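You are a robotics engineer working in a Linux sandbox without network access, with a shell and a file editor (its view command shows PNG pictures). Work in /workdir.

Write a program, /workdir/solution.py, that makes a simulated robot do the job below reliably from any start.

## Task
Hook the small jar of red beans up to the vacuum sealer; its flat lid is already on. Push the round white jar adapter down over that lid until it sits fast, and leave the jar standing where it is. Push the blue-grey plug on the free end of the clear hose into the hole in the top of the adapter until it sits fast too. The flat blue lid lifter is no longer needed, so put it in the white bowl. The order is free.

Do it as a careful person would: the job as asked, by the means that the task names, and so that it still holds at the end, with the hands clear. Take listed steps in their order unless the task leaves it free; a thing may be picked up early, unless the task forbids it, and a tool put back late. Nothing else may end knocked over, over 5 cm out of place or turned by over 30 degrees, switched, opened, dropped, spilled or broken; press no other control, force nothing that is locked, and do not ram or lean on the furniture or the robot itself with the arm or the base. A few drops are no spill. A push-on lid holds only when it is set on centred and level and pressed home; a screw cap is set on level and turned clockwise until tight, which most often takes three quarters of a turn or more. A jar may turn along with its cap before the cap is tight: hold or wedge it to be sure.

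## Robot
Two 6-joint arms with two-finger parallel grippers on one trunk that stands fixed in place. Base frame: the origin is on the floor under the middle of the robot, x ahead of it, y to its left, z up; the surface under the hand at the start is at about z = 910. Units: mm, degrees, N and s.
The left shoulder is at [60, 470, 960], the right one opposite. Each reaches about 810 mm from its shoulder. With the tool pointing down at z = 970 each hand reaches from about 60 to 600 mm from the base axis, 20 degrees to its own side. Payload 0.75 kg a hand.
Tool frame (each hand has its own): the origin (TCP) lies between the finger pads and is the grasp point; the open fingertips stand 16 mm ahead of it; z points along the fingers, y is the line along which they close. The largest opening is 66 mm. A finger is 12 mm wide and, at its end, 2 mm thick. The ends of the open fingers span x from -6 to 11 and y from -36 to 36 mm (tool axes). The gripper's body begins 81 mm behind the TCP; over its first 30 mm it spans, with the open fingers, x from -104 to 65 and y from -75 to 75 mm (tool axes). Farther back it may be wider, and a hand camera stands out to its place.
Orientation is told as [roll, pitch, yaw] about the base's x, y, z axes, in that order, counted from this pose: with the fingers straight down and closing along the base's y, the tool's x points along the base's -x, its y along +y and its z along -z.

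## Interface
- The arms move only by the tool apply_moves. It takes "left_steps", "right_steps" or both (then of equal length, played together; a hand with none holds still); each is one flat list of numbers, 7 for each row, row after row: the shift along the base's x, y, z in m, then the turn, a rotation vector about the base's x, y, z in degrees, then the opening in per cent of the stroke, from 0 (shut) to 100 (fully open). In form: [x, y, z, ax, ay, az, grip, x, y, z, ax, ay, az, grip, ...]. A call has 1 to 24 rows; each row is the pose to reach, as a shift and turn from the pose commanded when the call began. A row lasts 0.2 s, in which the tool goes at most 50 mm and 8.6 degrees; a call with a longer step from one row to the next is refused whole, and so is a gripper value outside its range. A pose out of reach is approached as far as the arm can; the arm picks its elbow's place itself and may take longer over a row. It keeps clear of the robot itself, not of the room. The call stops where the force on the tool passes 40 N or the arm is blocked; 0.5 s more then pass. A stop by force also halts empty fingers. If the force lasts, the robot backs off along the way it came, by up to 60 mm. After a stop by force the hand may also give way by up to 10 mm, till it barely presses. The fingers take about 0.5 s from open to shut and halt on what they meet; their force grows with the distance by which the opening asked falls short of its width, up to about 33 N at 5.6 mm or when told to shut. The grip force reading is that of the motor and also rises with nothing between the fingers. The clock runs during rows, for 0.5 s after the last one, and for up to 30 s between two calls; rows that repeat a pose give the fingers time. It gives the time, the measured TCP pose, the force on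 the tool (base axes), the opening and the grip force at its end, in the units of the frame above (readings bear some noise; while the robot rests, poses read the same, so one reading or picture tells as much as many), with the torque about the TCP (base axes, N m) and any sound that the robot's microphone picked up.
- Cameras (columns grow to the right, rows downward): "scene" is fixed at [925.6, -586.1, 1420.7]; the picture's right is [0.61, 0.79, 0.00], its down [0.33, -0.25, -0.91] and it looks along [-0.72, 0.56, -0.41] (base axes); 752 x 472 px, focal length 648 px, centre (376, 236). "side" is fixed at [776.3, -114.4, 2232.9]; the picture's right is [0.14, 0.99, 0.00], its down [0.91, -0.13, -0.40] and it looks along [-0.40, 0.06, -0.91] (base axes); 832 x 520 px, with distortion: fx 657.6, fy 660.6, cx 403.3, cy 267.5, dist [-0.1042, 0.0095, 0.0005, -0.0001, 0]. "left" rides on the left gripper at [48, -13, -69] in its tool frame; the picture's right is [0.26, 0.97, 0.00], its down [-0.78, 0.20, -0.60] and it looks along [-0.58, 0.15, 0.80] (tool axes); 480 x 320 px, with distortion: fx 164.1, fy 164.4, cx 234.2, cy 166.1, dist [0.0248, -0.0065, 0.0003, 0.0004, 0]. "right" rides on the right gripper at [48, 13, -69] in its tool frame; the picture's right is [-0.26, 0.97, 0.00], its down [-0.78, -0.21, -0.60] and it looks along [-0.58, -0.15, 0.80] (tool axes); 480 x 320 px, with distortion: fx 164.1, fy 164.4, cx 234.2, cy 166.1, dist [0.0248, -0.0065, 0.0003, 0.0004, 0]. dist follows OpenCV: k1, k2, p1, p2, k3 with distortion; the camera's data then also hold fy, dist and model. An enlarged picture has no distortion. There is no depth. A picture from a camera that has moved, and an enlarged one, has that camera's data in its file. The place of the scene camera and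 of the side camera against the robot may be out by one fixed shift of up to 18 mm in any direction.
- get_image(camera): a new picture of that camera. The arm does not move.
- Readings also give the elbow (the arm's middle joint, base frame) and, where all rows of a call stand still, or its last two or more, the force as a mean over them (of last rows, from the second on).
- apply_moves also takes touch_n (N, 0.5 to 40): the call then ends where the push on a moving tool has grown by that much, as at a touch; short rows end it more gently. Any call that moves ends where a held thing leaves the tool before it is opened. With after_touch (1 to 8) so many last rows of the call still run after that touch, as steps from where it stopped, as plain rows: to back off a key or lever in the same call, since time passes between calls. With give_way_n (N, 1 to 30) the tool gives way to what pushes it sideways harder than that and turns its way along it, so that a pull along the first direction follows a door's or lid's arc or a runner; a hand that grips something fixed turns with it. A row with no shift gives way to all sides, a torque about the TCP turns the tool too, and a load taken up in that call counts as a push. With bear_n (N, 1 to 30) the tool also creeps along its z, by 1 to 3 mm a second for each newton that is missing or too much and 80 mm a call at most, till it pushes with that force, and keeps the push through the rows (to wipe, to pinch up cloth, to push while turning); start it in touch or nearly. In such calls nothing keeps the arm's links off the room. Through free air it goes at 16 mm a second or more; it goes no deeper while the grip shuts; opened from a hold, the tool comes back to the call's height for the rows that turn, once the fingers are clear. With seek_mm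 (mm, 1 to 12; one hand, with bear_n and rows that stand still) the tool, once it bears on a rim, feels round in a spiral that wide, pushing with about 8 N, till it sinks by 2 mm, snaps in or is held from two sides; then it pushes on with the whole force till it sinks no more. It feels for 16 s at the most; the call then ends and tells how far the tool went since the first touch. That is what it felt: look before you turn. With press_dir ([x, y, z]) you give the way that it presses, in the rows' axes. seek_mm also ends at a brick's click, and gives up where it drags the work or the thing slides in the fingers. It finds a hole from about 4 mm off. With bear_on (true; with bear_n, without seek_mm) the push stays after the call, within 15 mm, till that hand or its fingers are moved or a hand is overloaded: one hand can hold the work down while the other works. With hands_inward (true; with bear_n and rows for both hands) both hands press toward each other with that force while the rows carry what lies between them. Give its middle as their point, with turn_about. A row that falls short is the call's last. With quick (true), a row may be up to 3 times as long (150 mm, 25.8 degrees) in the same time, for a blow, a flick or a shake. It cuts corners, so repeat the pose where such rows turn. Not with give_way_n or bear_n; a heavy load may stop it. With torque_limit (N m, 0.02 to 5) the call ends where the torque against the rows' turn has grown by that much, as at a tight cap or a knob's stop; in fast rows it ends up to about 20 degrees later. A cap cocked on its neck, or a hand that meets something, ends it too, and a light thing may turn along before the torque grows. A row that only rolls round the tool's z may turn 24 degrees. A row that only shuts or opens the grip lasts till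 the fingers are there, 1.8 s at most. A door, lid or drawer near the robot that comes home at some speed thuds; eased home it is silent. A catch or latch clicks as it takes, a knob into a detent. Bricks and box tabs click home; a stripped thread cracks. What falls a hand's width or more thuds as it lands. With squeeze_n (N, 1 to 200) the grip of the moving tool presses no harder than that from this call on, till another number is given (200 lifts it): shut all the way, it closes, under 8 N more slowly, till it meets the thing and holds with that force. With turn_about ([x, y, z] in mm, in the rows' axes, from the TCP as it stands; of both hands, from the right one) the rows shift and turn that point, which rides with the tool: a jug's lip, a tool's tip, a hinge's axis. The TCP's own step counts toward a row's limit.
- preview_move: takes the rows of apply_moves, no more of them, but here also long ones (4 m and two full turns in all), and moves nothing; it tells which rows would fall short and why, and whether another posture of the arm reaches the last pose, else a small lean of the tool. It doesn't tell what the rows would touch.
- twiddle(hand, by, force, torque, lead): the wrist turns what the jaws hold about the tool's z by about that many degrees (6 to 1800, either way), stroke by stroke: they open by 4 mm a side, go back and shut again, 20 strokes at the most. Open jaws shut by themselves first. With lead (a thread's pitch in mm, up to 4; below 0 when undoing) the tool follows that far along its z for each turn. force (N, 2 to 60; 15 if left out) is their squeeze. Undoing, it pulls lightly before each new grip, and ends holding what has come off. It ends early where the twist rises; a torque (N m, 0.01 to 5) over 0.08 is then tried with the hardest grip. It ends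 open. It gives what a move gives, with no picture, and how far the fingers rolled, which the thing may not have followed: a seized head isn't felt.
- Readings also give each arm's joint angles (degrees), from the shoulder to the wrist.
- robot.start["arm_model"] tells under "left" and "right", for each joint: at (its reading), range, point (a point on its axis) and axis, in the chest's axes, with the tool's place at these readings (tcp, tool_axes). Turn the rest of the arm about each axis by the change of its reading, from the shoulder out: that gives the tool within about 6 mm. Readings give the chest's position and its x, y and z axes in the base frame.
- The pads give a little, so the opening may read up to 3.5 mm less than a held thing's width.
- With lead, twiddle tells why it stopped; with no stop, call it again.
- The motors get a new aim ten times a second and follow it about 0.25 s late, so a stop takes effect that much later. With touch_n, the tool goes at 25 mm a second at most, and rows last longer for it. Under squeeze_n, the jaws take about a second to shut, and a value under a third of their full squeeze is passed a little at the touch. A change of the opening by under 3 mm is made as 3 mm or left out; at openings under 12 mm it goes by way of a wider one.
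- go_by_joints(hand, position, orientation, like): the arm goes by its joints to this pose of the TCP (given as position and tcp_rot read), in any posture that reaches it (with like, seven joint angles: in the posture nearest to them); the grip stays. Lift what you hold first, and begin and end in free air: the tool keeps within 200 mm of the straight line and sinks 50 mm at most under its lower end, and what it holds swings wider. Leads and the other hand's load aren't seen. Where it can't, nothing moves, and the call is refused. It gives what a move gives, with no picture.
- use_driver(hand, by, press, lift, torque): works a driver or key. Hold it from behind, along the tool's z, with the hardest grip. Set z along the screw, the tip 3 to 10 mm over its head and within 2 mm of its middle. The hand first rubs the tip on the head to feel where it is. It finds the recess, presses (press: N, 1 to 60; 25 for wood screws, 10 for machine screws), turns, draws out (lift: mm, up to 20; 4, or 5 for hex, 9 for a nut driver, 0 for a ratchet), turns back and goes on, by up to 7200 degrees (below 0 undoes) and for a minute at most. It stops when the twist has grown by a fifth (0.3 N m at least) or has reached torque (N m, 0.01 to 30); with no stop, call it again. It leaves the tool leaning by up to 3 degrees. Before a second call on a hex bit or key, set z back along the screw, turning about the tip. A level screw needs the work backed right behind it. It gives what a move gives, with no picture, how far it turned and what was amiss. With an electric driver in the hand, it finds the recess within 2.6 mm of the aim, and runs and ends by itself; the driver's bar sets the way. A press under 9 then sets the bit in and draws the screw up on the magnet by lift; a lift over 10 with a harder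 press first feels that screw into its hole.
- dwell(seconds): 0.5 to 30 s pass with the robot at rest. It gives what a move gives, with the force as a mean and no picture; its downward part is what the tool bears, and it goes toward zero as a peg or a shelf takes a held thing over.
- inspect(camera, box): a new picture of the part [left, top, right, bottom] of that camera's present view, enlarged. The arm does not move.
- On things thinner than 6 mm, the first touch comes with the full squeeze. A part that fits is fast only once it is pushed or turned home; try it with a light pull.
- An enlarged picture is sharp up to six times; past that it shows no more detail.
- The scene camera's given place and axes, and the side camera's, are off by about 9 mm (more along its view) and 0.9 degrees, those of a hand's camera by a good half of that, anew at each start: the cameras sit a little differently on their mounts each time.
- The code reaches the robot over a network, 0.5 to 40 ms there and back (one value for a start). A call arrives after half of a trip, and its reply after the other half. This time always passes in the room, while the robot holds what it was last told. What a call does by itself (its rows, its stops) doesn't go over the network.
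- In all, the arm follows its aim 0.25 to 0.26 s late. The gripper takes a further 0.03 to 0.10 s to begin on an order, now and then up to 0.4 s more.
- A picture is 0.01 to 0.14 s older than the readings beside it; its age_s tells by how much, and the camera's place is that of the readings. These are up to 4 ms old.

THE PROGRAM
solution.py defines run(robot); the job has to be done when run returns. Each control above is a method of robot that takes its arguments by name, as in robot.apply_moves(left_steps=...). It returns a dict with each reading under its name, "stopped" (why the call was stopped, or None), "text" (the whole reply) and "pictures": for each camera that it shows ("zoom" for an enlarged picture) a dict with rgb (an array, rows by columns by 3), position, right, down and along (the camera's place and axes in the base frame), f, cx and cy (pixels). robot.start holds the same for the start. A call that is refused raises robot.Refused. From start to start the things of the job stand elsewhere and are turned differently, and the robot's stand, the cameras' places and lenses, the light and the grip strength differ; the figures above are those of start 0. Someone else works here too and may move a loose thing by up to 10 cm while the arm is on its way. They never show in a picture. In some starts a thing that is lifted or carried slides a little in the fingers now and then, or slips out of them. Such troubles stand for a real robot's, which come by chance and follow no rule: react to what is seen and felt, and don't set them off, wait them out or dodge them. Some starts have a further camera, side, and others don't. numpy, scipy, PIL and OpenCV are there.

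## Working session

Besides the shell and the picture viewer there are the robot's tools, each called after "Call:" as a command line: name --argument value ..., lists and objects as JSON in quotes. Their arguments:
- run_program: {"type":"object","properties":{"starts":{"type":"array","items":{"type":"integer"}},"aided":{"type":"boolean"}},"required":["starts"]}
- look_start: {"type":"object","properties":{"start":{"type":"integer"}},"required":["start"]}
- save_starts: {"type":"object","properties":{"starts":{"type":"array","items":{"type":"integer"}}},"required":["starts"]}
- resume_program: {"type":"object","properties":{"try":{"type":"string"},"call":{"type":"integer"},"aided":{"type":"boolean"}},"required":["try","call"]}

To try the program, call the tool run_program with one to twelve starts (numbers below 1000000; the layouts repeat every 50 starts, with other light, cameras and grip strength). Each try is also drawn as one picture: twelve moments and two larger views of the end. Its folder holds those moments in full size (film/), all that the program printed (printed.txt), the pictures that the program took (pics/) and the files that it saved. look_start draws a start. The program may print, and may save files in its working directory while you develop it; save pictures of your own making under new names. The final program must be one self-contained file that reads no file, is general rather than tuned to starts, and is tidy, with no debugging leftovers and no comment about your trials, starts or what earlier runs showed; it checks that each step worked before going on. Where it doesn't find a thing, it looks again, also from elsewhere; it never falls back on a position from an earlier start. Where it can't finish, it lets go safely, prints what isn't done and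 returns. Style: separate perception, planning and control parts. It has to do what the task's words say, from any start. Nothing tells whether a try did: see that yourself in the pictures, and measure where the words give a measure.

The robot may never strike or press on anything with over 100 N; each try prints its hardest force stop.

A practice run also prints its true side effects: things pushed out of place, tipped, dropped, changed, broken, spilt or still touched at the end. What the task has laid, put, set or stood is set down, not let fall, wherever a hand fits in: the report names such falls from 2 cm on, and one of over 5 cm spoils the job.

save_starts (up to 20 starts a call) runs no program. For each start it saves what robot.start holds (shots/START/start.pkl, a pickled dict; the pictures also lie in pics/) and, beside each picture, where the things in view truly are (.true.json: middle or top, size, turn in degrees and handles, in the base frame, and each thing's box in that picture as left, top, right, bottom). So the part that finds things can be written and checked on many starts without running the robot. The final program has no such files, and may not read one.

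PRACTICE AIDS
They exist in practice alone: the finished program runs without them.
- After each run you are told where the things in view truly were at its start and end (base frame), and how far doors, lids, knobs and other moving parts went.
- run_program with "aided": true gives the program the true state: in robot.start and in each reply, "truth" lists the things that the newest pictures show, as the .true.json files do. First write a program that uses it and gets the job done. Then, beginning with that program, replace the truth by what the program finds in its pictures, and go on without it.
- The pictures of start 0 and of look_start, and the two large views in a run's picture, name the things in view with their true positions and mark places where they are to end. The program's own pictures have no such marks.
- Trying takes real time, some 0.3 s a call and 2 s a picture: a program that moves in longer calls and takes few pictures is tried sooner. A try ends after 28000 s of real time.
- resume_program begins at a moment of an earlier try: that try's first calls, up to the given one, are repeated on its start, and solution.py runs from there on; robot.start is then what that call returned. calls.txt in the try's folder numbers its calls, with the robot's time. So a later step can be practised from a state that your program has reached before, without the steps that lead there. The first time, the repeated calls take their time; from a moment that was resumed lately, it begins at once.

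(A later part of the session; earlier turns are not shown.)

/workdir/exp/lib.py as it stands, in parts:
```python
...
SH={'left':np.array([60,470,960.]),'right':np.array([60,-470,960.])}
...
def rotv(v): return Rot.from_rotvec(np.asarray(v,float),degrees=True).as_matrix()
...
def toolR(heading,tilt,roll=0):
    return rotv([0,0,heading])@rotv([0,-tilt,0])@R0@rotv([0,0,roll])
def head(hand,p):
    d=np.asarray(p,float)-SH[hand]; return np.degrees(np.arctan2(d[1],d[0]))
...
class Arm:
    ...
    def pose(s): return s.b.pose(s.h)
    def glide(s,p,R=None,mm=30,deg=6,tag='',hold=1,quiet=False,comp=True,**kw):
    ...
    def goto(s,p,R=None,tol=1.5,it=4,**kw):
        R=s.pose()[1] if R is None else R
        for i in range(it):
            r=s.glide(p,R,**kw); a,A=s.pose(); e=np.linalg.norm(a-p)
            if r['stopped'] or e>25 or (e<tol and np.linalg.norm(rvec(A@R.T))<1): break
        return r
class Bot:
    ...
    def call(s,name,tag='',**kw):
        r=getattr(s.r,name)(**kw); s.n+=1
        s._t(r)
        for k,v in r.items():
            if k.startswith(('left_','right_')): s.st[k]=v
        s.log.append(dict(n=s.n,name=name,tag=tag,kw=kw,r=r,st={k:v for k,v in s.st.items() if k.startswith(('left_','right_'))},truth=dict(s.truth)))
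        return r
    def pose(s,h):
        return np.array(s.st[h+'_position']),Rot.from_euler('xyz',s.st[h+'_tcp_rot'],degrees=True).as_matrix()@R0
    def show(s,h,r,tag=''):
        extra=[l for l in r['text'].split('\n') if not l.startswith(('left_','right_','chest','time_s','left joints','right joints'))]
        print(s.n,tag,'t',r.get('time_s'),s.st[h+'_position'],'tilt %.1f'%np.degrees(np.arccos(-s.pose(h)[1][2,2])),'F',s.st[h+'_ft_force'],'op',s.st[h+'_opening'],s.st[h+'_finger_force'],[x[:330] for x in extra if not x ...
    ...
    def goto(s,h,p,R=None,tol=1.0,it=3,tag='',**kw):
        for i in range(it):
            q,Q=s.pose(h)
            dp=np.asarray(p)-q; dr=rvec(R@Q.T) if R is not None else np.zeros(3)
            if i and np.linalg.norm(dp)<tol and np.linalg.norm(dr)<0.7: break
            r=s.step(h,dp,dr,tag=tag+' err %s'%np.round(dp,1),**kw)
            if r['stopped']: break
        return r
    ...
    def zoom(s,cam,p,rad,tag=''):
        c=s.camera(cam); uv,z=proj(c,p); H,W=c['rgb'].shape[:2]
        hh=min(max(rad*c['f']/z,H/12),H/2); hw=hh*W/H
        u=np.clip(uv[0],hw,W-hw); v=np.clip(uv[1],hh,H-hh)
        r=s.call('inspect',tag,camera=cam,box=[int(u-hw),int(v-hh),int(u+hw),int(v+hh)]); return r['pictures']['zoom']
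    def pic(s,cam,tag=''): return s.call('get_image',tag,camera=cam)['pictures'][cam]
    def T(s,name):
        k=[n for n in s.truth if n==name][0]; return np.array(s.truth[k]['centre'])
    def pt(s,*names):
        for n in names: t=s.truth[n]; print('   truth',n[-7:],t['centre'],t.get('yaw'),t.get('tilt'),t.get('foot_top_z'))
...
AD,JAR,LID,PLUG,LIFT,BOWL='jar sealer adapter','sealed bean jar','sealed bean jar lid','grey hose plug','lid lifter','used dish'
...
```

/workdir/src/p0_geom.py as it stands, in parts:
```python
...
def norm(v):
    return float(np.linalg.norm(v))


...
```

View /workdir/start0/pics/000_scene.png

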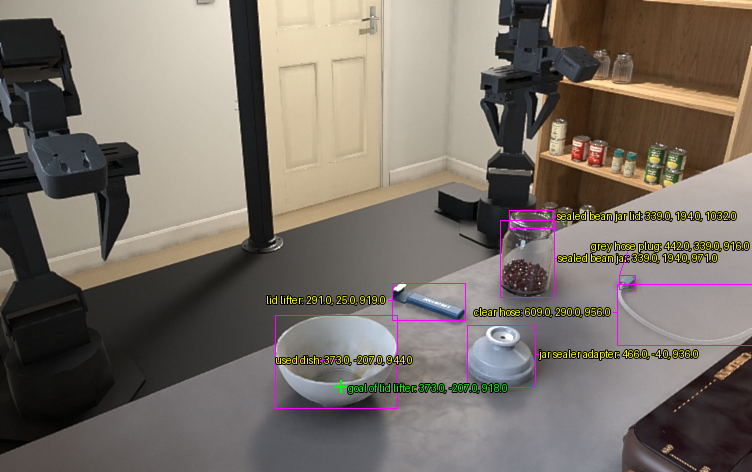

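```bash
cd /workdir && cat exp/e4.py exp/e5.py exp/e7.py exp/e8.py; cat tools/gl.py; python3 -c "
import pickle
for r in ['008_start31','009_start31','010_start19','011_start31','012_start31','013_start31','005_start31']:
    L=pickle.load(open(f'runs/{r}/log.pkl','rb'))
    print(r,[(e['n'],e['kw'].get('camera')) for e in L if e['r'].get('pictures')])
"; cat shots/0/pics/*scene.true.json | head -c 3500
```

```text
def main(b):
    h='left'; a=Arm(b,h); o=Arm(b,'right'); A=b.T(AD); K=np.array([A[0],A[1],958.])
    hd=head(h,A)+20; R=toolR(hd,30); f=rotv([0,0,hd])@[1,0,0]
    a.goto(K+[0,0,150],R,tag='above',it=1)
    a.goto(K+[0,0,30],R,tag='above2'); b.zoom(h,A,62,'ad'); b.zoom(h,K,30,'knob')
    a.goto(K,R,tag='grasp'); b.zoom(h,A,62,'ad'); b.zoom('scene',K,70)
    b.setgrip(h,0,rows=5); b.zoom(h,A,62,'ad'); b.pt(AD)
    a.goto(K+[0,0,170],R,tag='lift'); b.zoom(h,b.T(AD)+[0,0,0],62,'ad'); b.pt(AD)
    A=b.T(AD)
    for z,t,d in ((1180,20,150),(1125,40,110),(1060,50,110)):
        g=rotv([0,0,65])@[1,0,0]
        o.goto(np.array([A[0],A[1],z])-g*d,toolR(65,t),tag='obs',it=1); b.zoom('right',A,62,'ad'); b.pic('right')
    a.goto(K+[0,0,230],R,tag='lift'); b.zoom('right',b.T(AD),62,'under')
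    o.goto([300,-300,1165],toolR(35,0),it=1)
    J=b.T(LID); hd=head(h,J); R=toolR(hd,30)
    a.goto(J+[0,0,110],R,tag='jar'); b.pic(h); b.pt(AD)
    for dz in (30,10):
        for i in range(2):
            e=J+[0,0,2+26+dz]-b.T(AD); a.goto(a.pose()[0]+e,R,tag='servo'); b.pic(h); b.pt(AD)
    b.zoom('scene',J,70)
    a.glide(a.pose()[0]-[0,0,40],R,mm=3,tag='touch',touch_n=8); b.zoom('scene',J,70); b.pt(AD,JAR)
    for n in (10,20,30):
        r=b.call('apply_moves',left_steps=[0,0,0,0,0,0,0]*12,bear_n=n,press_dir=[0,0,-1]); b.show(h,r,'bear %d'%n); b.zoom('scene',J,70); b.pt(AD,JAR)
    b.setgrip(h,100); b.zoom('scene',J,70); b.pt(AD,JAR)
    a.glide(a.pose()[0]+[0,0,60],tag='up'); b.zoom('scene',J,70); b.pic(h); b.pt(AD,JAR)
def main(b):
    h='left'; a=Arm(b,h); b.pic('scene'); b.pic('side'); A=b.T(AD); K=A+[0,0,26]
    hd=head(h,A); R=toolR(hd,10)
    b.setgrip(h,0,rows=5)
    a.goto(K+[0,0,15]-16*R[:,2],R,tag='above',it=3); b.zoom(h,K,30); b.zoom('scene',K-[0,0,20],60)
    for n in (5,10,15,20,25):
        r=b.call('apply_moves',left_steps=[0,0,0,0,0,0,0]*12,bear_n=n,press_dir=[0,0,-1]); b.show(h,r,'bear %d'%n); b.zoom('scene',K-[0,0,20],60); b.pt(AD,JAR)
    a.glide(a.pose()[0]+[0,0,60],tag='up'); b.zoom('scene',K-[0,0,20],60); b.pt(AD,JAR)
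    G=b.T(PLUG); ax=rotv([0,0,102])@[1,0,0]
    b.setgrip(h,50)
    R=toolR(-78,0)
    a.goto(G+[0,30,200],R,it=1)
    a.goto(G+[0,0,50]+ax*30,toolR(-78,15),it=2); b.zoom(h,G,25,'plug'); b.pic(h); b.pic('scene'); b.pic('side'); b.pt(PLUG,JAR)
def main(b):
    h='left'; a=Arm(b,h); b.pic('scene'); b.pic('side'); b.grip[h]=50
    G=b.T(PLUG); ax=rotv([0,0,102])@[1,0,0]
    R=toolR(-78,-10); tip=np.array([5.5,0,16])
    P=G-9*ax+[0,0,-4.5]-R@tip
    a.goto(P+[0,0,25],R); b.zoom(h,G,30,'plug')
    a.goto(P,R,mm=8); b.zoom(h,G,30,'plug'); b.zoom('scene',G,30)
    b.setgrip(h,0,rows=5); b.zoom(h,G,30,'plug'); b.pt(PLUG)
    a.goto(P+[0,0,60],R,it=1); b.zoom(h,G+[0,0,60],30,'plug'); b.pt(PLUG)
    a.goto(P+[0,0,220],R,it=1); b.pic('scene'); b.pt(PLUG)
    A=b.T(AD); K=A+[0,0,26]
    R2=toolR(-78,80); 
    a.goto(P+[0,-20,240],R2,it=2); print(b.st['left_joint angles']); b.pic('scene'); b.pic('side'); b.zoom(h,a.pose()[0]+R2@tip,30,'plug'); b.pt(PLUG)
    a.goto(K+[0,0,60]-R2@tip,R2,it=2); print(b.st['left_joint angles']); b.pic('scene'); b.pic('side'); b.pic(h); b.pt(PLUG,AD,JAR)
    for i in range(2):
        e=K+[0,0,19.5+3]-b.T(PLUG); a.goto(a.pose()[0]+e,R2,tag='servo',tol=1); b.zoom(h,K,40); b.pt(PLUG)
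    b.zoom('scene',K,40)
def main(b):
    h='left'; a=Arm(b,h); b.pic('scene'); b.grip[h]=0
    A=b.T(AD); K=A+[0,0,26]
    r=b.call('apply_moves',left_steps=[0,0,0,0,0,0,0]*12,bear_n=18,seek_mm=6,press_dir=[0,0,-1]); b.show(h,r,'seek'); b.zoom('scene',K,35); b.pt(PLUG,AD,JAR)
    for n in (20,25):
        if 'heard' in r['text']: break
        r=b.call('apply_moves',left_steps=[0,0,0,0,0,0,0]*12,bear_n=n,press_dir=[0,0,-1]); b.show(h,r,'bear %d'%n); b.zoom('scene',K,35); b.pt(PLUG,AD,JAR)
import sys,pickle,numpy as np,cv2
# gl.py run cols width n1 n2 ... : grid of logged pictures (call numbers; a-b ranges)
run=sys.argv[1]; cols=int(sys.argv[2]); W=int(sys.argv[3]); L=pickle.load(open(f'runs/{run}/log.pkl','rb'))
want=set()
for a in sys.argv[4:]:
    a=a.split('-'); want|=set(range(int(a[0]),int(a[-1])+1))
ims=[];H=int(W*2/3)
for e in L:
    if e['n'] in want or not want:
        for k,p in e['r'].get('pictures',{}).items():
            im=p['rgb'][...,::-1]; s=min(W/im.shape[1],H/im.shape[0]); im=cv2.resize(im,None,fx=s,fy=s,interpolation=cv2.INTER_AREA)
            t=np.zeros((H,W,3),np.uint8); t[:im.shape[0],:im.shape[1]]=im[:H,:W]
            cv2.putText(t,'%d %s %s'%(e['n'],e['kw'].get('camera'),e['tag']),(3,13),0,0.45,(0,255,255),1); ims.append(t)
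while len(ims)%cols: ims.append(ims[0]*0)
cv2.imwrite('view/m.png',np.vstack([np.hstack(ims[i:i+cols]) for i in range(0,len(ims),cols)]))
008_start31 [(6, 'left'), (7, 'left'), (10, 'left'), (11, 'scene'), (13, 'left'), (16, 'left'), (18, 'right'), (19, 'right'), (21, 'right'), (22, 'right'), (24, 'right'), (25, 'right'), (30, 'right'), (35, 'left'), (39, 'left'), (41, 'left'), (43, 'left'), (47, 'left'), (48, 'scene'), (50, 'scene'), (52, 'scene'), (54, 'scene'), (56, 'scene'), (58, 'scene'), (60, 'scene'), (61, 'left')]
009_start31 [(1, 'scene'), (2, 'side'), (7, 'left'), (8, 'scene'), (9, 'scene'), (11, 'scene'), (13, 'scene'), (15, 'scene'), (17, 'scene'), (19, 'scene'), (21, 'scene'), (26, 'left'), (27, 'left'), (28, 'scene'), (29, 'side')]
010_start19 [(4, 'scene'), (5, 'scene'), (8, 'scene'), (9, 'scene')]
011_start31 [(1, 'scene'), (2, 'side'), (5, 'left'), (6, 'left'), (9, 'left'), (10, 'scene'), (11, 'scene'), (13, 'left'), (15, 'left'), (17, 'scene'), (20, 'scene'), (21, 'side'), (22, 'left'), (25, 'scene'), (26, 'side'), (27, 'left'), (32, 'left'), (34, 'left'), (35, 'scene')]
012_start31 [(1, 'scene'), (2, 'left'), (4, 'scene'), (5, 'scene'), (7, 'scene'), (9, 'scene'), (11, 'scene'), (13, 'scene'), (14, 'left'), (15, 'left'), (17, 'scene'), (19, 'scene'), (20, 'left'), (21, 'scene')]
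013_start31 [(1, 'scene'), (3, 'scene'), (4, 'scene'), (6, 'scene'), (8, 'scene')]
005_start31 [(4, 'left'), (5, 'left'), (8, 'left'), (9, 'left'), (11, 'left'), (13, 'left'), (15, 'left'), (17, 'left'), (19, 'left'), (21, 'left'), (23, 'left'), (25, 'left'), (27, 'left'), (29, 'left'), (31, 'left'), (33, 'left'), (35, 'left'), (37, 'left'), (39, 'left'), (41, 'left'), (43, 'left'), (45, 'left'), (47, 'left'), (49, 'left'), (51, 'left'), (53, 'left'), (55, 'left'), (57, 'left'), (59, 'left'), (61, 'left'), (65, 'left'), (66, 'left'), (67, 'scene'), (68, 'side'), (70, 'left'), (72, 'left'), (73, 'left'), (75, 'left')]
{"time_s": 0.0, "things": [{"name": "sealed bean jar", "centre": [339.0, 194.0, 971.0], "size": [81.0, 81.0, 122.0], "yaw": 20.0, "tilt": 0, "foot_top_z": [910.0, 1032.0], "box": [500, 220, 554, 297]}, {"name": "jar sealer adapter", "centre": [466.0, -4.0, 936.0], "size": [90.0, 90.0, 52.0], "yaw": -3.0, "tilt": 0, "foot_top_z": [910.0, 962.0], "box": [467, 325, 535, 387]}, {"name": "lid lifter", "centre": [291.0, 25.0, 919.0], "size": [118.0, 32.0, 18.0], "yaw": -163.0, "tilt": 0, "foot_top_z": [910.0, 928.0], "box": [392, 283, 465, 320]}, {"name": "used dish", "top": [373.0, -207.0, 918.0], "size": [54.0, 54.0], "yaw": 115.0}, {"name": "sealed bean jar lid", "centre": [339.0, 194.0, 1032.0], "size": [68.0, 68.0, 3.0], "yaw": -49.0, "tilt": 0, "foot_top_z": [1030.0, 1034.0], "box": [509, 210, 553, 228]}, {"name": "grey hose plug", "centre": [442.0, 339.0, 916.0], "size": [12.0, 17.0, 39.0], "yaw": -78.0, "tilt": 90, "foot_top_z": [910.0, 922.0], "box": [619, 275, 635, 289]}, {"name": "used dish", "centre": [373.0, -207.0, 944.0], "size": [150.0, 148.0, 68.0], "yaw": 115.0, "tilt": 0, "foot_top_z": [910.0, 978.0], "box": [275, 315, 397, 408]}, {"name": "spare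 jar lid", "centre": [545.0, -385.0, 912.0], "size": [68.0, 68.0, 3.0], "yaw": -50.0, "tilt": 0, "foot_top_z": [910.0, 913.0]}, {"name": "empty pint jar", "centre": [590.0, -600.0, 971.0], "size": [81.0, 81.0, 122.0], "yaw": -80.0, "tilt": 0, "foot_top_z": [910.0, 1032.0]}, {"name": "clear hose", "centre": [609.0, 290.0, 956.0], "corners": [[730.0, 284.0, 1016.0], [696.0, 345.0, 1026.0], [444.0, 322.0, 915.0], [469.0, 275.0, 914.0]], "top_z": 1042.0, "box": [617, 284, 752, 345]}, {"name": "bent used jar lid", "centre": [525.0, -678.0, 914.0], "size": [68.0, 68.0, 9.0], "yaw": 110.0, "tilt": 0, "foot_top_z": [910.0, 919.0]}, {"name": "top right unit drawer", "centre": [457.0, -455.0, 781.0], "handles": [[226.0, -455.0, 798.0]], "moves": "slides", "axis": [-1.0, 0.0, 0.0], "now": 0.0, "shut_open": [0.0, 475.0]}]}
```

```bash
cd /workdir && python3 tools/gl.py 011_start31 4 450 5 6 9 10 11 13 15 22 27 32 34 35 && cp view/m.png view/m1.png; cat runs/012_start31/printed.txt | cut -c1-260 | head -60
```

```text
3 bear 3 t 105.4 [361.4, 207.1, 1094.6] [8.3, -80.7, -85.9] F [3.0, -1.6, 9.4] op 16.2 32.6 []
   truth se plug [372.0, 204.0, 1085.0] 105.0 4 [1065.0, 1105.0]
   truth adapter [375.0, 202.0, 1044.0] 2.0 0 [1018.0, 1070.0]
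   truth ean jar [375.0, 202.0, 971.0] -18.0 0 [910.0, 1032.0]
6 bear 8 t 108.5 [361.5, 207.0, 1094.5] [11.3, -81.6, -88.8] F [2.9, 0.7, 14.3] op 16.2 32.6 []
   truth se plug [372.0, 204.0, 1085.0] 105.0 4 [1065.0, 1105.0]
   truth adapter [376.0, 202.0, 1044.0] 2.0 0 [1018.0, 1071.0]
   truth ean jar [375.0, 202.0, 971.0] -18.0 0 [910.0, 1032.0]
8 bear 13 t 111.5 [361.3, 207.1, 1094.4] [17.1, -82.3, -94.4] F [-2.5, 1.0, 20.6] op 16.2 33.0 []
   truth se plug [372.0, 204.0, 1085.0] 105.0 4 [1065.0, 1105.0]
   truth adapter [376.0, 202.0, 1044.0] 2.0 0 [1018.0, 1071.0]
   truth ean jar [376.0, 202.0, 971.0] -18.0 0 [910.0, 1032.0]
10 bear 18 t 114.5 [361.0, 207.1, 1094.3] [24.0, -83.0, -101.1] F [-0.4, 2.3, 26.8] op 16.2 33.4 []
   truth se plug [372.0, 204.0, 1085.0] 105.0 4 [1065.0, 1105.0]
   truth adapter [376.0, 201.0, 1044.0] 2.0 0 [1018.0, 1071.0]
   truth ean jar [376.0, 202.0, 971.0] -18.0 0 [910.0, 1032.0]
12 bear 23 t 117.5 [360.7, 206.8, 1093.8] [32.3, -83.8, -109.0] F [-2.8, 3.2, 32.5] op 16.2 33.2 []
   truth se plug [372.0, 203.0, 1085.0] 106.0 4 [1065.0, 1105.0]
   truth adapter [376.0, 202.0, 1044.0] 2.0 0 [1018.0, 1070.0]
   truth ean jar [376.0, 202.0, 971.0] -18.0 0 [910.0, 1032.0]
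16 grip t 119.0 [361.4, 206.5, 1072.0] [16.9, -81.7, -94.2] F [-3.6, -0.3, 11.7] op 40.3 0.2 []
   truth se plug [423.0, 167.0, 916.0] -102.0 90 [910.0, 922.0]
   truth adapter [376.0, 202.0, 1044.0] 2.0 0 [1018.0, 1070.0]
   truth ean jar [376.0, 202.0, 971.0] -18.0 0 [910.0, 1032.0]
18  err [  0.3   0.9 -15.5] [ 1.6  2.3 -0. ] t 120.2 [350.7, 255.7, 1073.4] [2.9, -80.0, -80.4] F [13.5, -2.8, -0.6] op 40.3 0.0 []
   truth se plug [423.0, 168.0, 916.0] -20.0 90 [910.0, 922.0]
   truth adapter [376.0, 202.0, 1044.0] 2.0 0 [1018.0, 1070.0]
   truth ean jar [376.0, 202.0, 971.0] -18.0 0 [910.0, 1032.0]
                                                                                                                                                                                                                                                                    
```

View /workdir/view/m1.png

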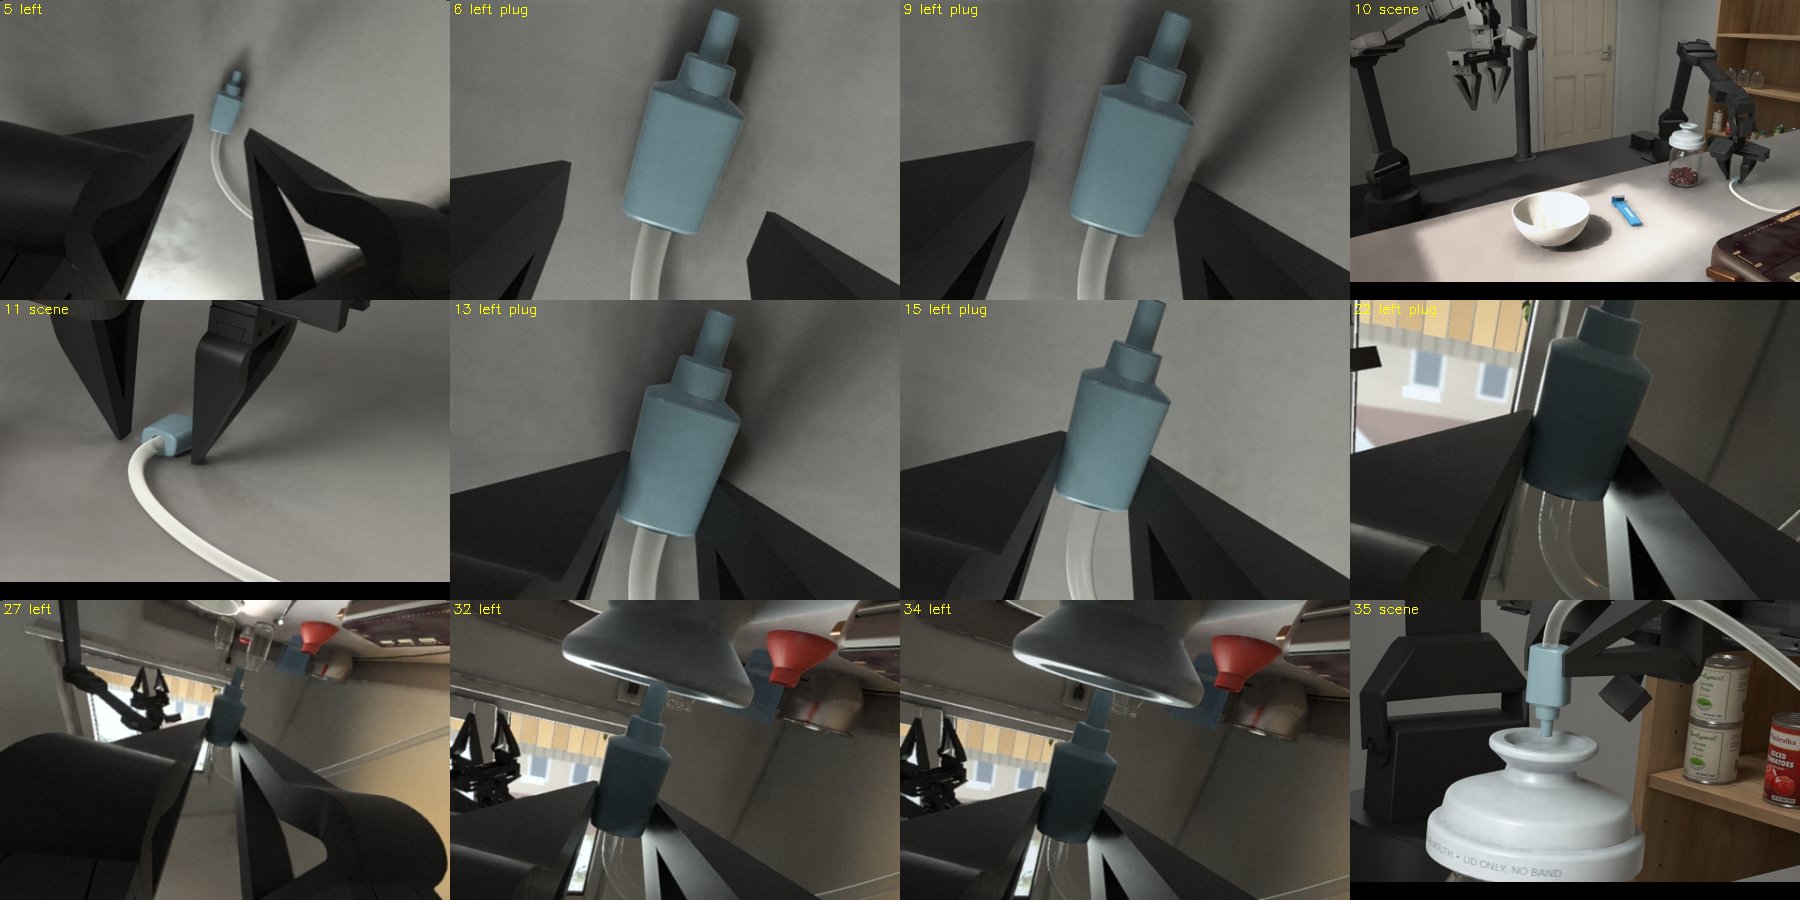

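```bash
cd /workdir && cat > exp/e9.py <<'EOF'
def main(b):
    h='left'; a=Arm(b,h); b.pic('scene'); b.grip[h]=0
    A=b.T(AD); K=A+[0,0,26]; R=a.pose()[1]
    b.pt(PLUG,AD)
    a.glide(a.pose()[0]-[0,0,1.5],R); b.zoom('scene',K,25); b.pt(PLUG)
    for z in (1089,1087,1085,1083,1081,1079):
        for i in range(2):
            e=np.array([K[0],K[1],z])-b.T(PLUG); a.glide(a.pose()[0]+e,R,tag='servo'); b.zoom('scene',K,25); b.pt(PLUG,AD)
            if np.abs(np.array([K[0],K[1],z])-b.T(PLUG)).max()<1.1: break
    for n in (5,10,15,20,25):
        r=b.call('apply_moves',left_steps=[0,0,0,0,0,0,0]*8,bear_n=n,press_dir=[0,0,-1]); b.show(h,r,'bear %d'%n); b.zoom('scene',K,25); b.pt(PLUG,AD)
        if 'heard' in r['text']: break
EOF
cat exp/lib.py exp/e9.py > solution.py
```

```text
(no output)
```

Call:
resume_program --try "011_start31" --call 125 --aided true

```text
start 31: the program ran to its end; ended at 123 s after 32 calls; force stops 0; side effects: hose grey is still touched; picture: runs/014_start31/film.png
truly, at the start (base frame, mm): sealed bean jar middle [375.0, 202.0, 971.0], turned -18.0 degrees; jar sealer adapter middle [367.0, 71.0, 936.0], turned 9.0 degrees; lid lifter middle [434.0, -36.0, 919.0], turned 163.0 degrees; used dish top [440.0, -229.0, 918.0], turned -34.0 degrees; sealed bean jar lid middle [375.0, 202.0, 1032.0], turned -88.0 degrees; grey hose plug middle [442.0, 339.0, 916.0], turned -78.0 degrees; used dish middle [440.0, -229.0, 944.0], turned -34.0 degrees; spare jar lid middle [545.0, -385.0, 912.0], turned -50.0 degrees; empty pint jar middle [590.0, -600.0, 971.0], turned -80.0 degrees; bent used jar lid middle [525.0, -678.0, 914.0], turned 110.0 degrees; clear hose middle [609.0, 290.0, 956.0]; top right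 unit drawer middle [457.0, -455.0, 781.0], slid to 0.0 (shut 0.0, open 475.0)
truly, at the end (base frame, mm): sealed bean jar middle [375.0, 202.0, 971.0], turned -18.0 degrees; jar sealer adapter middle [375.0, 202.0, 1044.0], turned 2.0 degrees; lid lifter middle [434.0, -36.0, 919.0], turned 163.0 degrees; used dish top [440.0, -229.0, 918.0], turned -34.0 degrees; grey hose plug middle [375.0, 202.0, 1077.0], turned 105.0 degrees; clear hose middle [561.0, 255.0, 1068.0]; used dish middle [440.0, -229.0, 944.0], turned -34.0 degrees; spare jar lid middle [545.0, -385.0, 912.0], turned -50.0 degrees; sealer lid middle [720.0, 144.0, 963.0], turned to -0.0 degrees (shut 0.0, open 100.0); orange hose plug middle [730.0, 284.0, 989.0], turned -90.0 degrees; vacuum sealer middle [757.0, 142.0, 944.0], turned -90.0 degrees; screw band middle [685.0, 472.0, 919.0], turned -90.0 degrees; flat jar lid middle [685.0, 472.0, 912.0], turned 70.0 degrees
truly, parts that move: top right unit drawer slides from 0 (shut) to 475 (open) mm: 0 at the start, 0 to 0 on the way, 0 at the end; sealer lid turns from 0 (shut) to 100 (open) degrees: -0 at the start, -0 to -0 on the way, -0 at the end
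 plug [375.0, 202.0, 1085.0] 105.0 2 [1065.0, 1105.0]
   truth adapter [375.0, 202.0, 1044.0] 2.0 0 [1018.0, 1070.0]
13 servo err [-0.3  0.1  1.5] [-0.4 -0.2  0.2] t 108.5 [364.4, 205.2, 1094.5] tilt 80.3 F [2.5, -2.4, 8.4] op 16.2 32.4 []
   truth se plug [375.0, 202.0, 1085.0] 105.0 2 [1065.0, 1104.0]
   truth adapter [375.0, 202.0, 1044.0] 2.0 0 [1018.0, 1070.0]
15 servo err [-0.1  0.4  1.1] [-0.4  0.1  0. ] t 109.5 [364.3, 205.6, 1093.6] tilt 80.3 F [-5.0, -1.3, 5.3] op 16.2 33.3 []
   truth se plug [374.0, 202.0, 1084.0] 105.0 2 [1064.0, 1103.0]
   truth adapter [375.0, 202.0, 1044.0] 2.0 0 [1018.0, 1071.0]
17 servo err [-0.7 -0.1  2.3] [-0.5  0.2 -0.1] t 110.5 [364.6, 205.5, 1092.9] tilt 80.3 F [-9.3, -0.1, 4.5] op 16.2 32.8 []
   truth se plug [375.0, 202.0, 1083.0] 105.0 2 [1063.0, 1103.0]
   truth adapter [375.0, 202.0, 1044.0] 2.0 0 [1018.0, 1070.0]
19 servo err [ 0.3 -0.4  1.6] [-0.3 -0.1 -0.1] t 111.5 [364.9, 205.1, 1092.5] tilt 80.2 F [7.1, 2.0, 12.6] op 16.2 33.3 []
   truth se plug [375.0, 202.0, 1083.0] 105.0 2 [1063.0, 1103.0]
   truth adapter [375.0, 202.0, 1044.0] 2.0 0 [1018.0, 1071.0]
21 servo err [0.  0.  3.9] [-0.4 -0.4 -0. ] t 112.5 [364.9, 205.1, 1092.4] tilt 80.4 F [3.6, 0.7, 15.8] op 16.2 32.8 []
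   truth se plug [375.0, 202.0, 1083.0] 105.0 2 [1063.0, 1103.0]
   truth adapter [375.0, 202.0, 1044.0] 2.0 0 [1018.0, 1071.0]
23 servo err [-0.1  0.1  3.3] [-0.2 -0.4  0.1] t 113.8 [364.8, 205.2, 1091.7] tilt 80.2 F [4.0, 0.9, 17.9] op 16.2 32.7 []
   truth se plug [375.0, 202.0, 1082.0] 105.0 2 [1062.0, 1102.0]
   truth adapter [375.0, 202.0, 1044.0] 2.0 0 [1018.0, 1070.0]
25 bear 5 t 116.0 [365.0, 205.3, 1091.3] tilt 80.0 F [-1.5, -0.1, 12.1] op 16.2 33.0 []
   truth se plug [375.0, 202.0, 1081.0] 105.0 2 [1062.0, 1101.0]
   truth adapter [375.0, 202.0, 1044.0] 2.0 0 [1018.0, 1070.0]
27 bear 10 t 118.2 [364.9, 205.1, 1091.3] tilt 80.1 F [0.7, -0.3, 16.4] op 16.2 33.2 []
   truth se plug [375.0, 202.0, 1081.0] 105.0 2 [1062.0, 1101.0]
   truth adapter [375.0, 202.0, 1044.0] 2.0 0 [1018.0, 1070.0]
29 bear 15 t 120.4 [364.4, 205.2, 1091.2] tilt 80.5 F [-0.4, 0.5, 22.5] op 16.2 32.9 []
   truth se plug [375.0, 202.0, 1081.0] 105.0 2 [1061.0, 1101.0]
   truth adapter [375.0, 202.0, 1044.0] 2.0 0 [1018.0, 1070.0]
31 bear 20 t 122.6 [364.4, 205.1, 1086.7] tilt 81.2 F [-1.0, 0.7, 25.2] op 16.2 32.8 ['heard: snap']
   truth se plug [375.0, 202.0, 1077.0] 105.0 2 [1057.0, 1097.0]
   truth adapter [375.0, 202.0, 1044.0] 2.0 0 [1018.0, 1070.0]
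```

```bash
cd /workdir && python3 tools/gl.py 014_start31 3 600 3 12 16 20 30 32; head -c 2500 runs/014_start31/printed.txt
```

```text
   truth se plug [374.0, 203.0, 1092.0] 105.0 2 [1072.0, 1112.0]
   truth adapter [375.0, 202.0, 1044.0] 2.0 0 [1018.0, 1070.0]
2  err [-1.1  0.2 -0.8] [ 0.3  0.1 -0.1] t 103.4 [363.6, 206.5, 1098.8] tilt 79.6 F [9.3, -0.6, 1.8] op 16.2 33.5 []
   truth se plug [374.0, 203.0, 1089.0] 105.0 3 [1069.0, 1109.0]
5 servo err [-0.9 -0.1  1.4] [-0.2 -0.2 -0. ] t 104.5 [363.7, 205.4, 1100.2] tilt 80.1 F [3.5, 1.1, 4.4] op 16.2 33.1 []
   truth se plug [374.0, 202.0, 1090.0] 105.0 2 [1071.0, 1110.0]
   truth adapter [375.0, 202.0, 1044.0] 2.0 0 [1018.0, 1070.0]
7 servo err [-1.2  0.4  2. ] [ 0.  -0.2  0.1] t 105.5 [363.5, 205.8, 1099.2] tilt 79.9 F [2.3, 0.9, 4.8] op 16.2 33.1 []
   truth se plug [374.0, 202.0, 1089.0] 105.0 3 [1069.0, 1109.0]
   truth adapter [375.0, 202.0, 1044.0] 2.0 0 [1018.0, 1070.0]
9 servo err [ 0.4 -0.8 -1.9] [0.1 0.1 0.1] t 106.5 [364.9, 205.0, 1095.3] tilt 79.8 F [0.1, -1.1, 6.0] op 16.2 33.2 []
   truth se plug [375.0, 202.0, 1086.0] 105.0 2 [1066.0, 1106.0]
   truth adapter [375.0, 202.0, 1044.0] 2.0 0 [1018.0, 1070.0]
11 servo err [-0.2  0.1  0.7] [-0.1  0.1  0.1] t 107.5 [364.7, 205.1, 1095.0] tilt 80.0 F [3.5, -1.5, 7.3] op 16.2 32.9 []
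   truth se plug [375.0, 202.0, 1085.0] 105.0 2 [1065.0, 1105.0]
   truth adapter [375.0, 202.0, 1044.0] 2.0 0 [1018.0, 1070.0]
13 servo err [-0.3  0.1  1.5] [-0.4 -0.2  0.2] t 108.5 [364.4, 205.2, 1094.5] tilt 80.3 F [2.5, -2.4, 8.4] op 16.2 32.4 []
   truth se plug [375.0, 202.0, 1085.0] 105.0 2 [1065.0, 1104.0]
   truth adapter [375.0, 202.0, 1044.0] 2.0 0 [1018.0, 1070.0]
15 servo err [-0.1  0.4  1.1] [-0.4  0.1  0. ] t 109.5 [364.3, 205.6, 1093.6] tilt 80.3 F [-5.0, -1.3, 5.3] op 16.2 33.3 []
   truth se plug [374.0, 202.0, 1084.0] 105.0 2 [1064.0, 1103.0]
   truth adapter [375.0, 202.0, 1044.0] 2.0 0 [1018.0, 1071.0]
17 servo err [-0.7 -0.1  2.3] [-0.5  0.2 -0.1] t 110.5 [364.6, 205.5, 1092.9] tilt 80.3 F [-9.3, -0.1, 4.5] op 16.2 32.8 []
   truth se plug [375.0, 202.0, 1083.0] 105.0 2 [1063.0, 1103.0]
   truth adapter [375.0, 202.0, 1044.0] 2.0 0 [1018.0, 1070.0]
19 servo err [ 0.3 -0.4  1.6] [-0.3 -0.1 -0.1] t 111.5 [364.9, 205.1, 1092.5] tilt 80.2 F [7.1, 2.0, 12.6] op 16.2 33.3 []
   truth se plug [375.0, 202.0, 1083.0] 105.0 2 [1063.0, 1103.0]
   truth adapter [375.0, 202.0, 1044.0] 2.0 0 [1018.0, 1071.0]
21 servo err [0.  0.  3.9] [-0.4 -0.4 -0. ] t 112.5 [364.9, 205.1, 1092.4] tilt 80.4 F [3.6, 0.7, 15.8] op 16.2 32.8 []
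   truth se plug [375.0, 202.0, 1083.0] 105.0 2 [1063.0, 1103.0]
   
```

View /workdir/view/m.png

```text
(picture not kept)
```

```bash
cd /workdir
python3 -c "
import pickle,json
s=pickle.load(open('shots/0/start.pkl','rb'))
print([k for k in s])
for h in ('left','right'):
    m=s['arm_model'][h]
    print(h,json.dumps(m)[:1800])
for k,p in s['pictures'].items(): print(k,{a:b for a,b in p.items() if a!='rgb'})
import numpy as np
print(np.array([pickle.load(open(f'shots/{i}/start.pkl','rb'))['chest position'] for i in range(0,50,4)]))
"; cat tools/kin.py
```

```text
['stopped', 'text', 'time_s', 'left_position', 'left_tcp_rot', 'left_ft_force', 'left_wrist_torque', 'left_opening', 'left_finger_force', 'left_joint angles', 'left_elbow', 'right_position', 'right_tcp_rot', 'right_ft_force', 'right_wrist_torque', 'right_opening', 'right_finger_force', 'right_joint angles', 'right_elbow', 'chest position', 'chest axes', 'pictures', 'arm_model']
left {"at": [49.73, 8.65, 0.0, 58.32, -0.03, 113.59, 49.62], "range": [[-175.0, 175.0], [-104.0, 70.0], [0.0, 0.0], [2.0, 178.0], [-175.0, 175.0], [-105.0, 126.0], [-175.0, 175.0]], "point": [[60.0, 470.0, -48.0], [60.0, 470.0, 0.0], [60.0, 470.0, 0.0], [127.2, 390.7, 287.6], [246.2, 250.2, 365.9], [305.7, 180.0, 405.0], [305.1, 180.8, 300.3]], "axis": [[0.0, 0.0, -1.0], [0.763, 0.6465, 0.0], [0.0, 0.0, 0.0], [0.763, 0.6465, 0.0], [-0.5949, 0.7022, -0.3912], [0.7628, 0.6466, 0.0005], [0.0059, -0.0078, 1.0]], "slides": [false, false, false, false, false, false, false], "tcp": [304.6, 181.6, 205.3], "tool_axes": [[-1.0, 0.0007, 0.0051], [0.0008, 1.0, 0.0078], [-0.0051, 0.0078, -1.0]]}
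right {"at": [0.0, -19.22, 0.0, 90.74, 0.04, 108.93, -0.01], "range": [[-175.0, 175.0], [-104.0, 70.0], [0.0, 0.0], [2.0, 178.0], [-175.0, 175.0], [-105.0, 126.0], [-175.0, 175.0]], "point": [[60.0, -470.0, -48.1], [60.0, -470.0, 0.0], [60.0, -470.0, 0.0], [17.5, -470.0, 302.9], [207.1, -470.0, 366.3], [302.0, -470.0, 398.0], [301.2, -469.9, 293.2]], "axis": [[0.0, 0.0, 1.0], [0.0, 1.0, 0.0], [0.0, 0.0, 0.0], [0.0, 1.0, 0.0], [0.9484, 0.0, 0.317], [-0.0003, 1.0, 0.0007], [-0.0077, 0.0007, -1.0]], "slides": [false, false, false, false, false, false, false], "tcp": [300.5, -469.9, 198.3], "tool_axes": [[-1.0, 0.0004, 0.0069], [0.0004, 1.0, 0.0007], [-0.0069, 0.0007, -1.0]]}
scene {'position': array([ 925.6, -586.1, 1420.7]), 'right': array([0.6103, 0.7922, 0.    ]), 'down': array([ 0.3252, -0.2505, -0.9118]), 'along': array([-0.7224,  0.5565, -0.4106]), 'f': 648.4, 'cx': 376.0, 'cy': 236.0, 'age_s': 0.112}
right {'position': array([ 252.8, -457.2, 1229. ]), 'right': array([ 2.568e-01,  9.665e-01, -7.000e-04]), 'down': array([ 0.78  , -0.2068,  0.5907]), 'along': array([ 0.5707, -0.1523, -0.807 ]), 'f': 164.1, 'cx': 234.2, 'cy': 166.1, 'fy': 164.4, 'dist': array([ 0.0248, -0.0065,  0.0003,  0.0004,  0.    ]), 'model': 'radial', 'age_s': 0.042}
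left {'position': array([ 257.6,  168.9, 1235.9]), 'right': array([-0.2547,  0.967 ,  0.0097]), 'down': array([0.7793, 0.1992, 0.5942]), 'along': array([ 0.5726,  0.1589, -0.8043]), 'f': 164.1, 'cx': 234.2, 'cy': 166.1, 'fy': 164.4, 'dist': array([ 0.0248, -0.0065,  0.0003,  0.0004,  0.    ]), 'model': 'radial', 'age_s': 0.046}
side {'position': array([ 776.3, -114.4, 2232.9]), 'right': array([0.1412, 0.99  , 0.    ]), 'down': array([ 0.9058, -0.1292, -0.4036]), 'along': array([-0.3996,  0.057 , -0.9149]), 'f': 657.6, 'cx': 403.3, 'cy': 267.5, 'fy': 660.6, 'dist': array([-1.042e-01,  9.500e-03,  5.000e-04, -1.000e-04,  0.000e+00]), 'model': 'radial', 'age_s': 0.108}
[[ 1.000e-01 -0.000e+00  9.600e+02]
 [-0.000e+00 -1.000e-01  9.600e+02]
 [ 0.000e+00 -2.000e-01  9.601e+02]
 [-2.000e-01 -0.000e+00  9.600e+02]
 [ 2.000e-01  1.000e-01  9.602e+02]
 [-1.000e-01 -0.000e+00  9.600e+02]
 [-1.000e-01  0.000e+00  9.600e+02]
 [ 2.000e-01 -1.000e-01  9.599e+02]
 [ 0.000e+00 -1.000e-01  9.598e+02]
 [ 0.000e+00  1.000e-01  9.601e+02]
 [ 0.000e+00 -0.000e+00  9.598e+02]
 [ 1.000e-01  0.000e+00  9.602e+02]
 [-1.000e-01 -1.000e-01  9.600e+02]]
import numpy as np
from scipy.spatial.transform import Rotation as Rot
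R0=np.diag([-1.,1,-1])
IDX=[0,1,3,4,5,6]
class Kin:
    def __init__(s,m,chest=(0,0,960.)):
        s.at=np.array(m['at'])[IDX]; s.pt=np.array(m['point'])[IDX]+chest; s.ax=np.array(m['axis'])[IDX]; s.ax/=np.linalg.norm(s.ax,axis=1)[:,None]
        s.p=np.array(m['tcp'])+chest; s.R=Rot.from_matrix(np.array(m['tool_axes']).T).as_matrix()
    def fk(s,q):
        R=np.eye(3); t=np.zeros(3); A=[];P=[]
        for a,p,d in zip(s.ax,s.pt,np.radians(q-s.at)):
            A.append(R@a); P.append(R@p+t)
            Q=Rot.from_rotvec(a*d).as_matrix(); t=t+R@(p-Q@p); R=R@Q
        p=R@s.p+t; A=np.array(A);P=np.array(P)
        J=np.vstack([np.cross(A,p-P).T,A.T])
        return p,R@s.R,J
    def ik(s,p,R,q):
        q=np.array(q,float)
        for i in range(8):
            a,B,J=s.fk(q); e=np.r_[p-a,Rot.from_matrix(R@B.T).as_rotvec()]
            q+=np.degrees(np.linalg.solve(J,e))
        return q
def pose(st,h): return np.array(st[h+'_position']),Rot.from_euler('xyz',st[h+'_tcp_rot'],degrees=True).as_matrix()@R0
```

```bash
cd /workdir && cat > exp/e10.py <<'EOF'
def main(b):
    L=Arm(b,'left'); Rr=Arm(b,'right'); arms={'left':L,'right':Rr}
    for h in SH: b.call('inspect','fingers',camera=h,box=[90,60,390,260])
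    T={n:b.T(n) for n in (AD,JAR,LID,PLUG,LIFT,BOWL)}
    def look(h,p,tilt,back,rad,tag,hd=None):
        hd=head(h,p) if hd is None else hd; R=toolR(hd,tilt); P=p-back*R[:,2]
        while np.linalg.norm(P-200*R[:,2]-SH[h])>575: P=P-10*rotv([0,0,hd])@[1,0,0]
        q=arms[h].pose()[0]
        if q[2]<1120: arms[h].glide([q[0],q[1],1130],quiet=True)
        if P[2]<1120: arms[h].glide([P[0],P[1],1130],R,quiet=True)
        arms[h].goto(P,R,it=1,quiet=True); b.zoom(h,p,rad,tag)
    look('left',T[LID],25,110,60,'lid'); b.zoom('left',T[JAR],90,'jar')
    look('left',T[LID],50,120,60,'lid')
    look('left',T[PLUG],0,190,35,'plug',-70)
    L.glide([300,470,1165],toolR(0,0),quiet=True)
    look('right',T[LID],50,150,60,'lid'); b.zoom('right',T[JAR],90,'jar')
    look('right',T[AD],45,170,60,'ad')
    look('right',T[LIFT],20,190,75,'lift')
    look('right',T[BOWL],10,200,100,'bowl')
    look('right',T[BOWL],45,220,100,'bowl')
    Rr.glide([300,-470,1165],toolR(0,0),quiet=True)
    for c in ('scene','side'):
        if c in b.cam:
            for n,rad in ((JAR,80),(AD,50),(PLUG,30),(LIFT,60),(BOWL,80)): b.zoom(c,T[n],rad,n[-5:])
PAD=3000
EOF
cat exp/lib.py exp/e10.py > solution.py
```

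```text
(no output)
```

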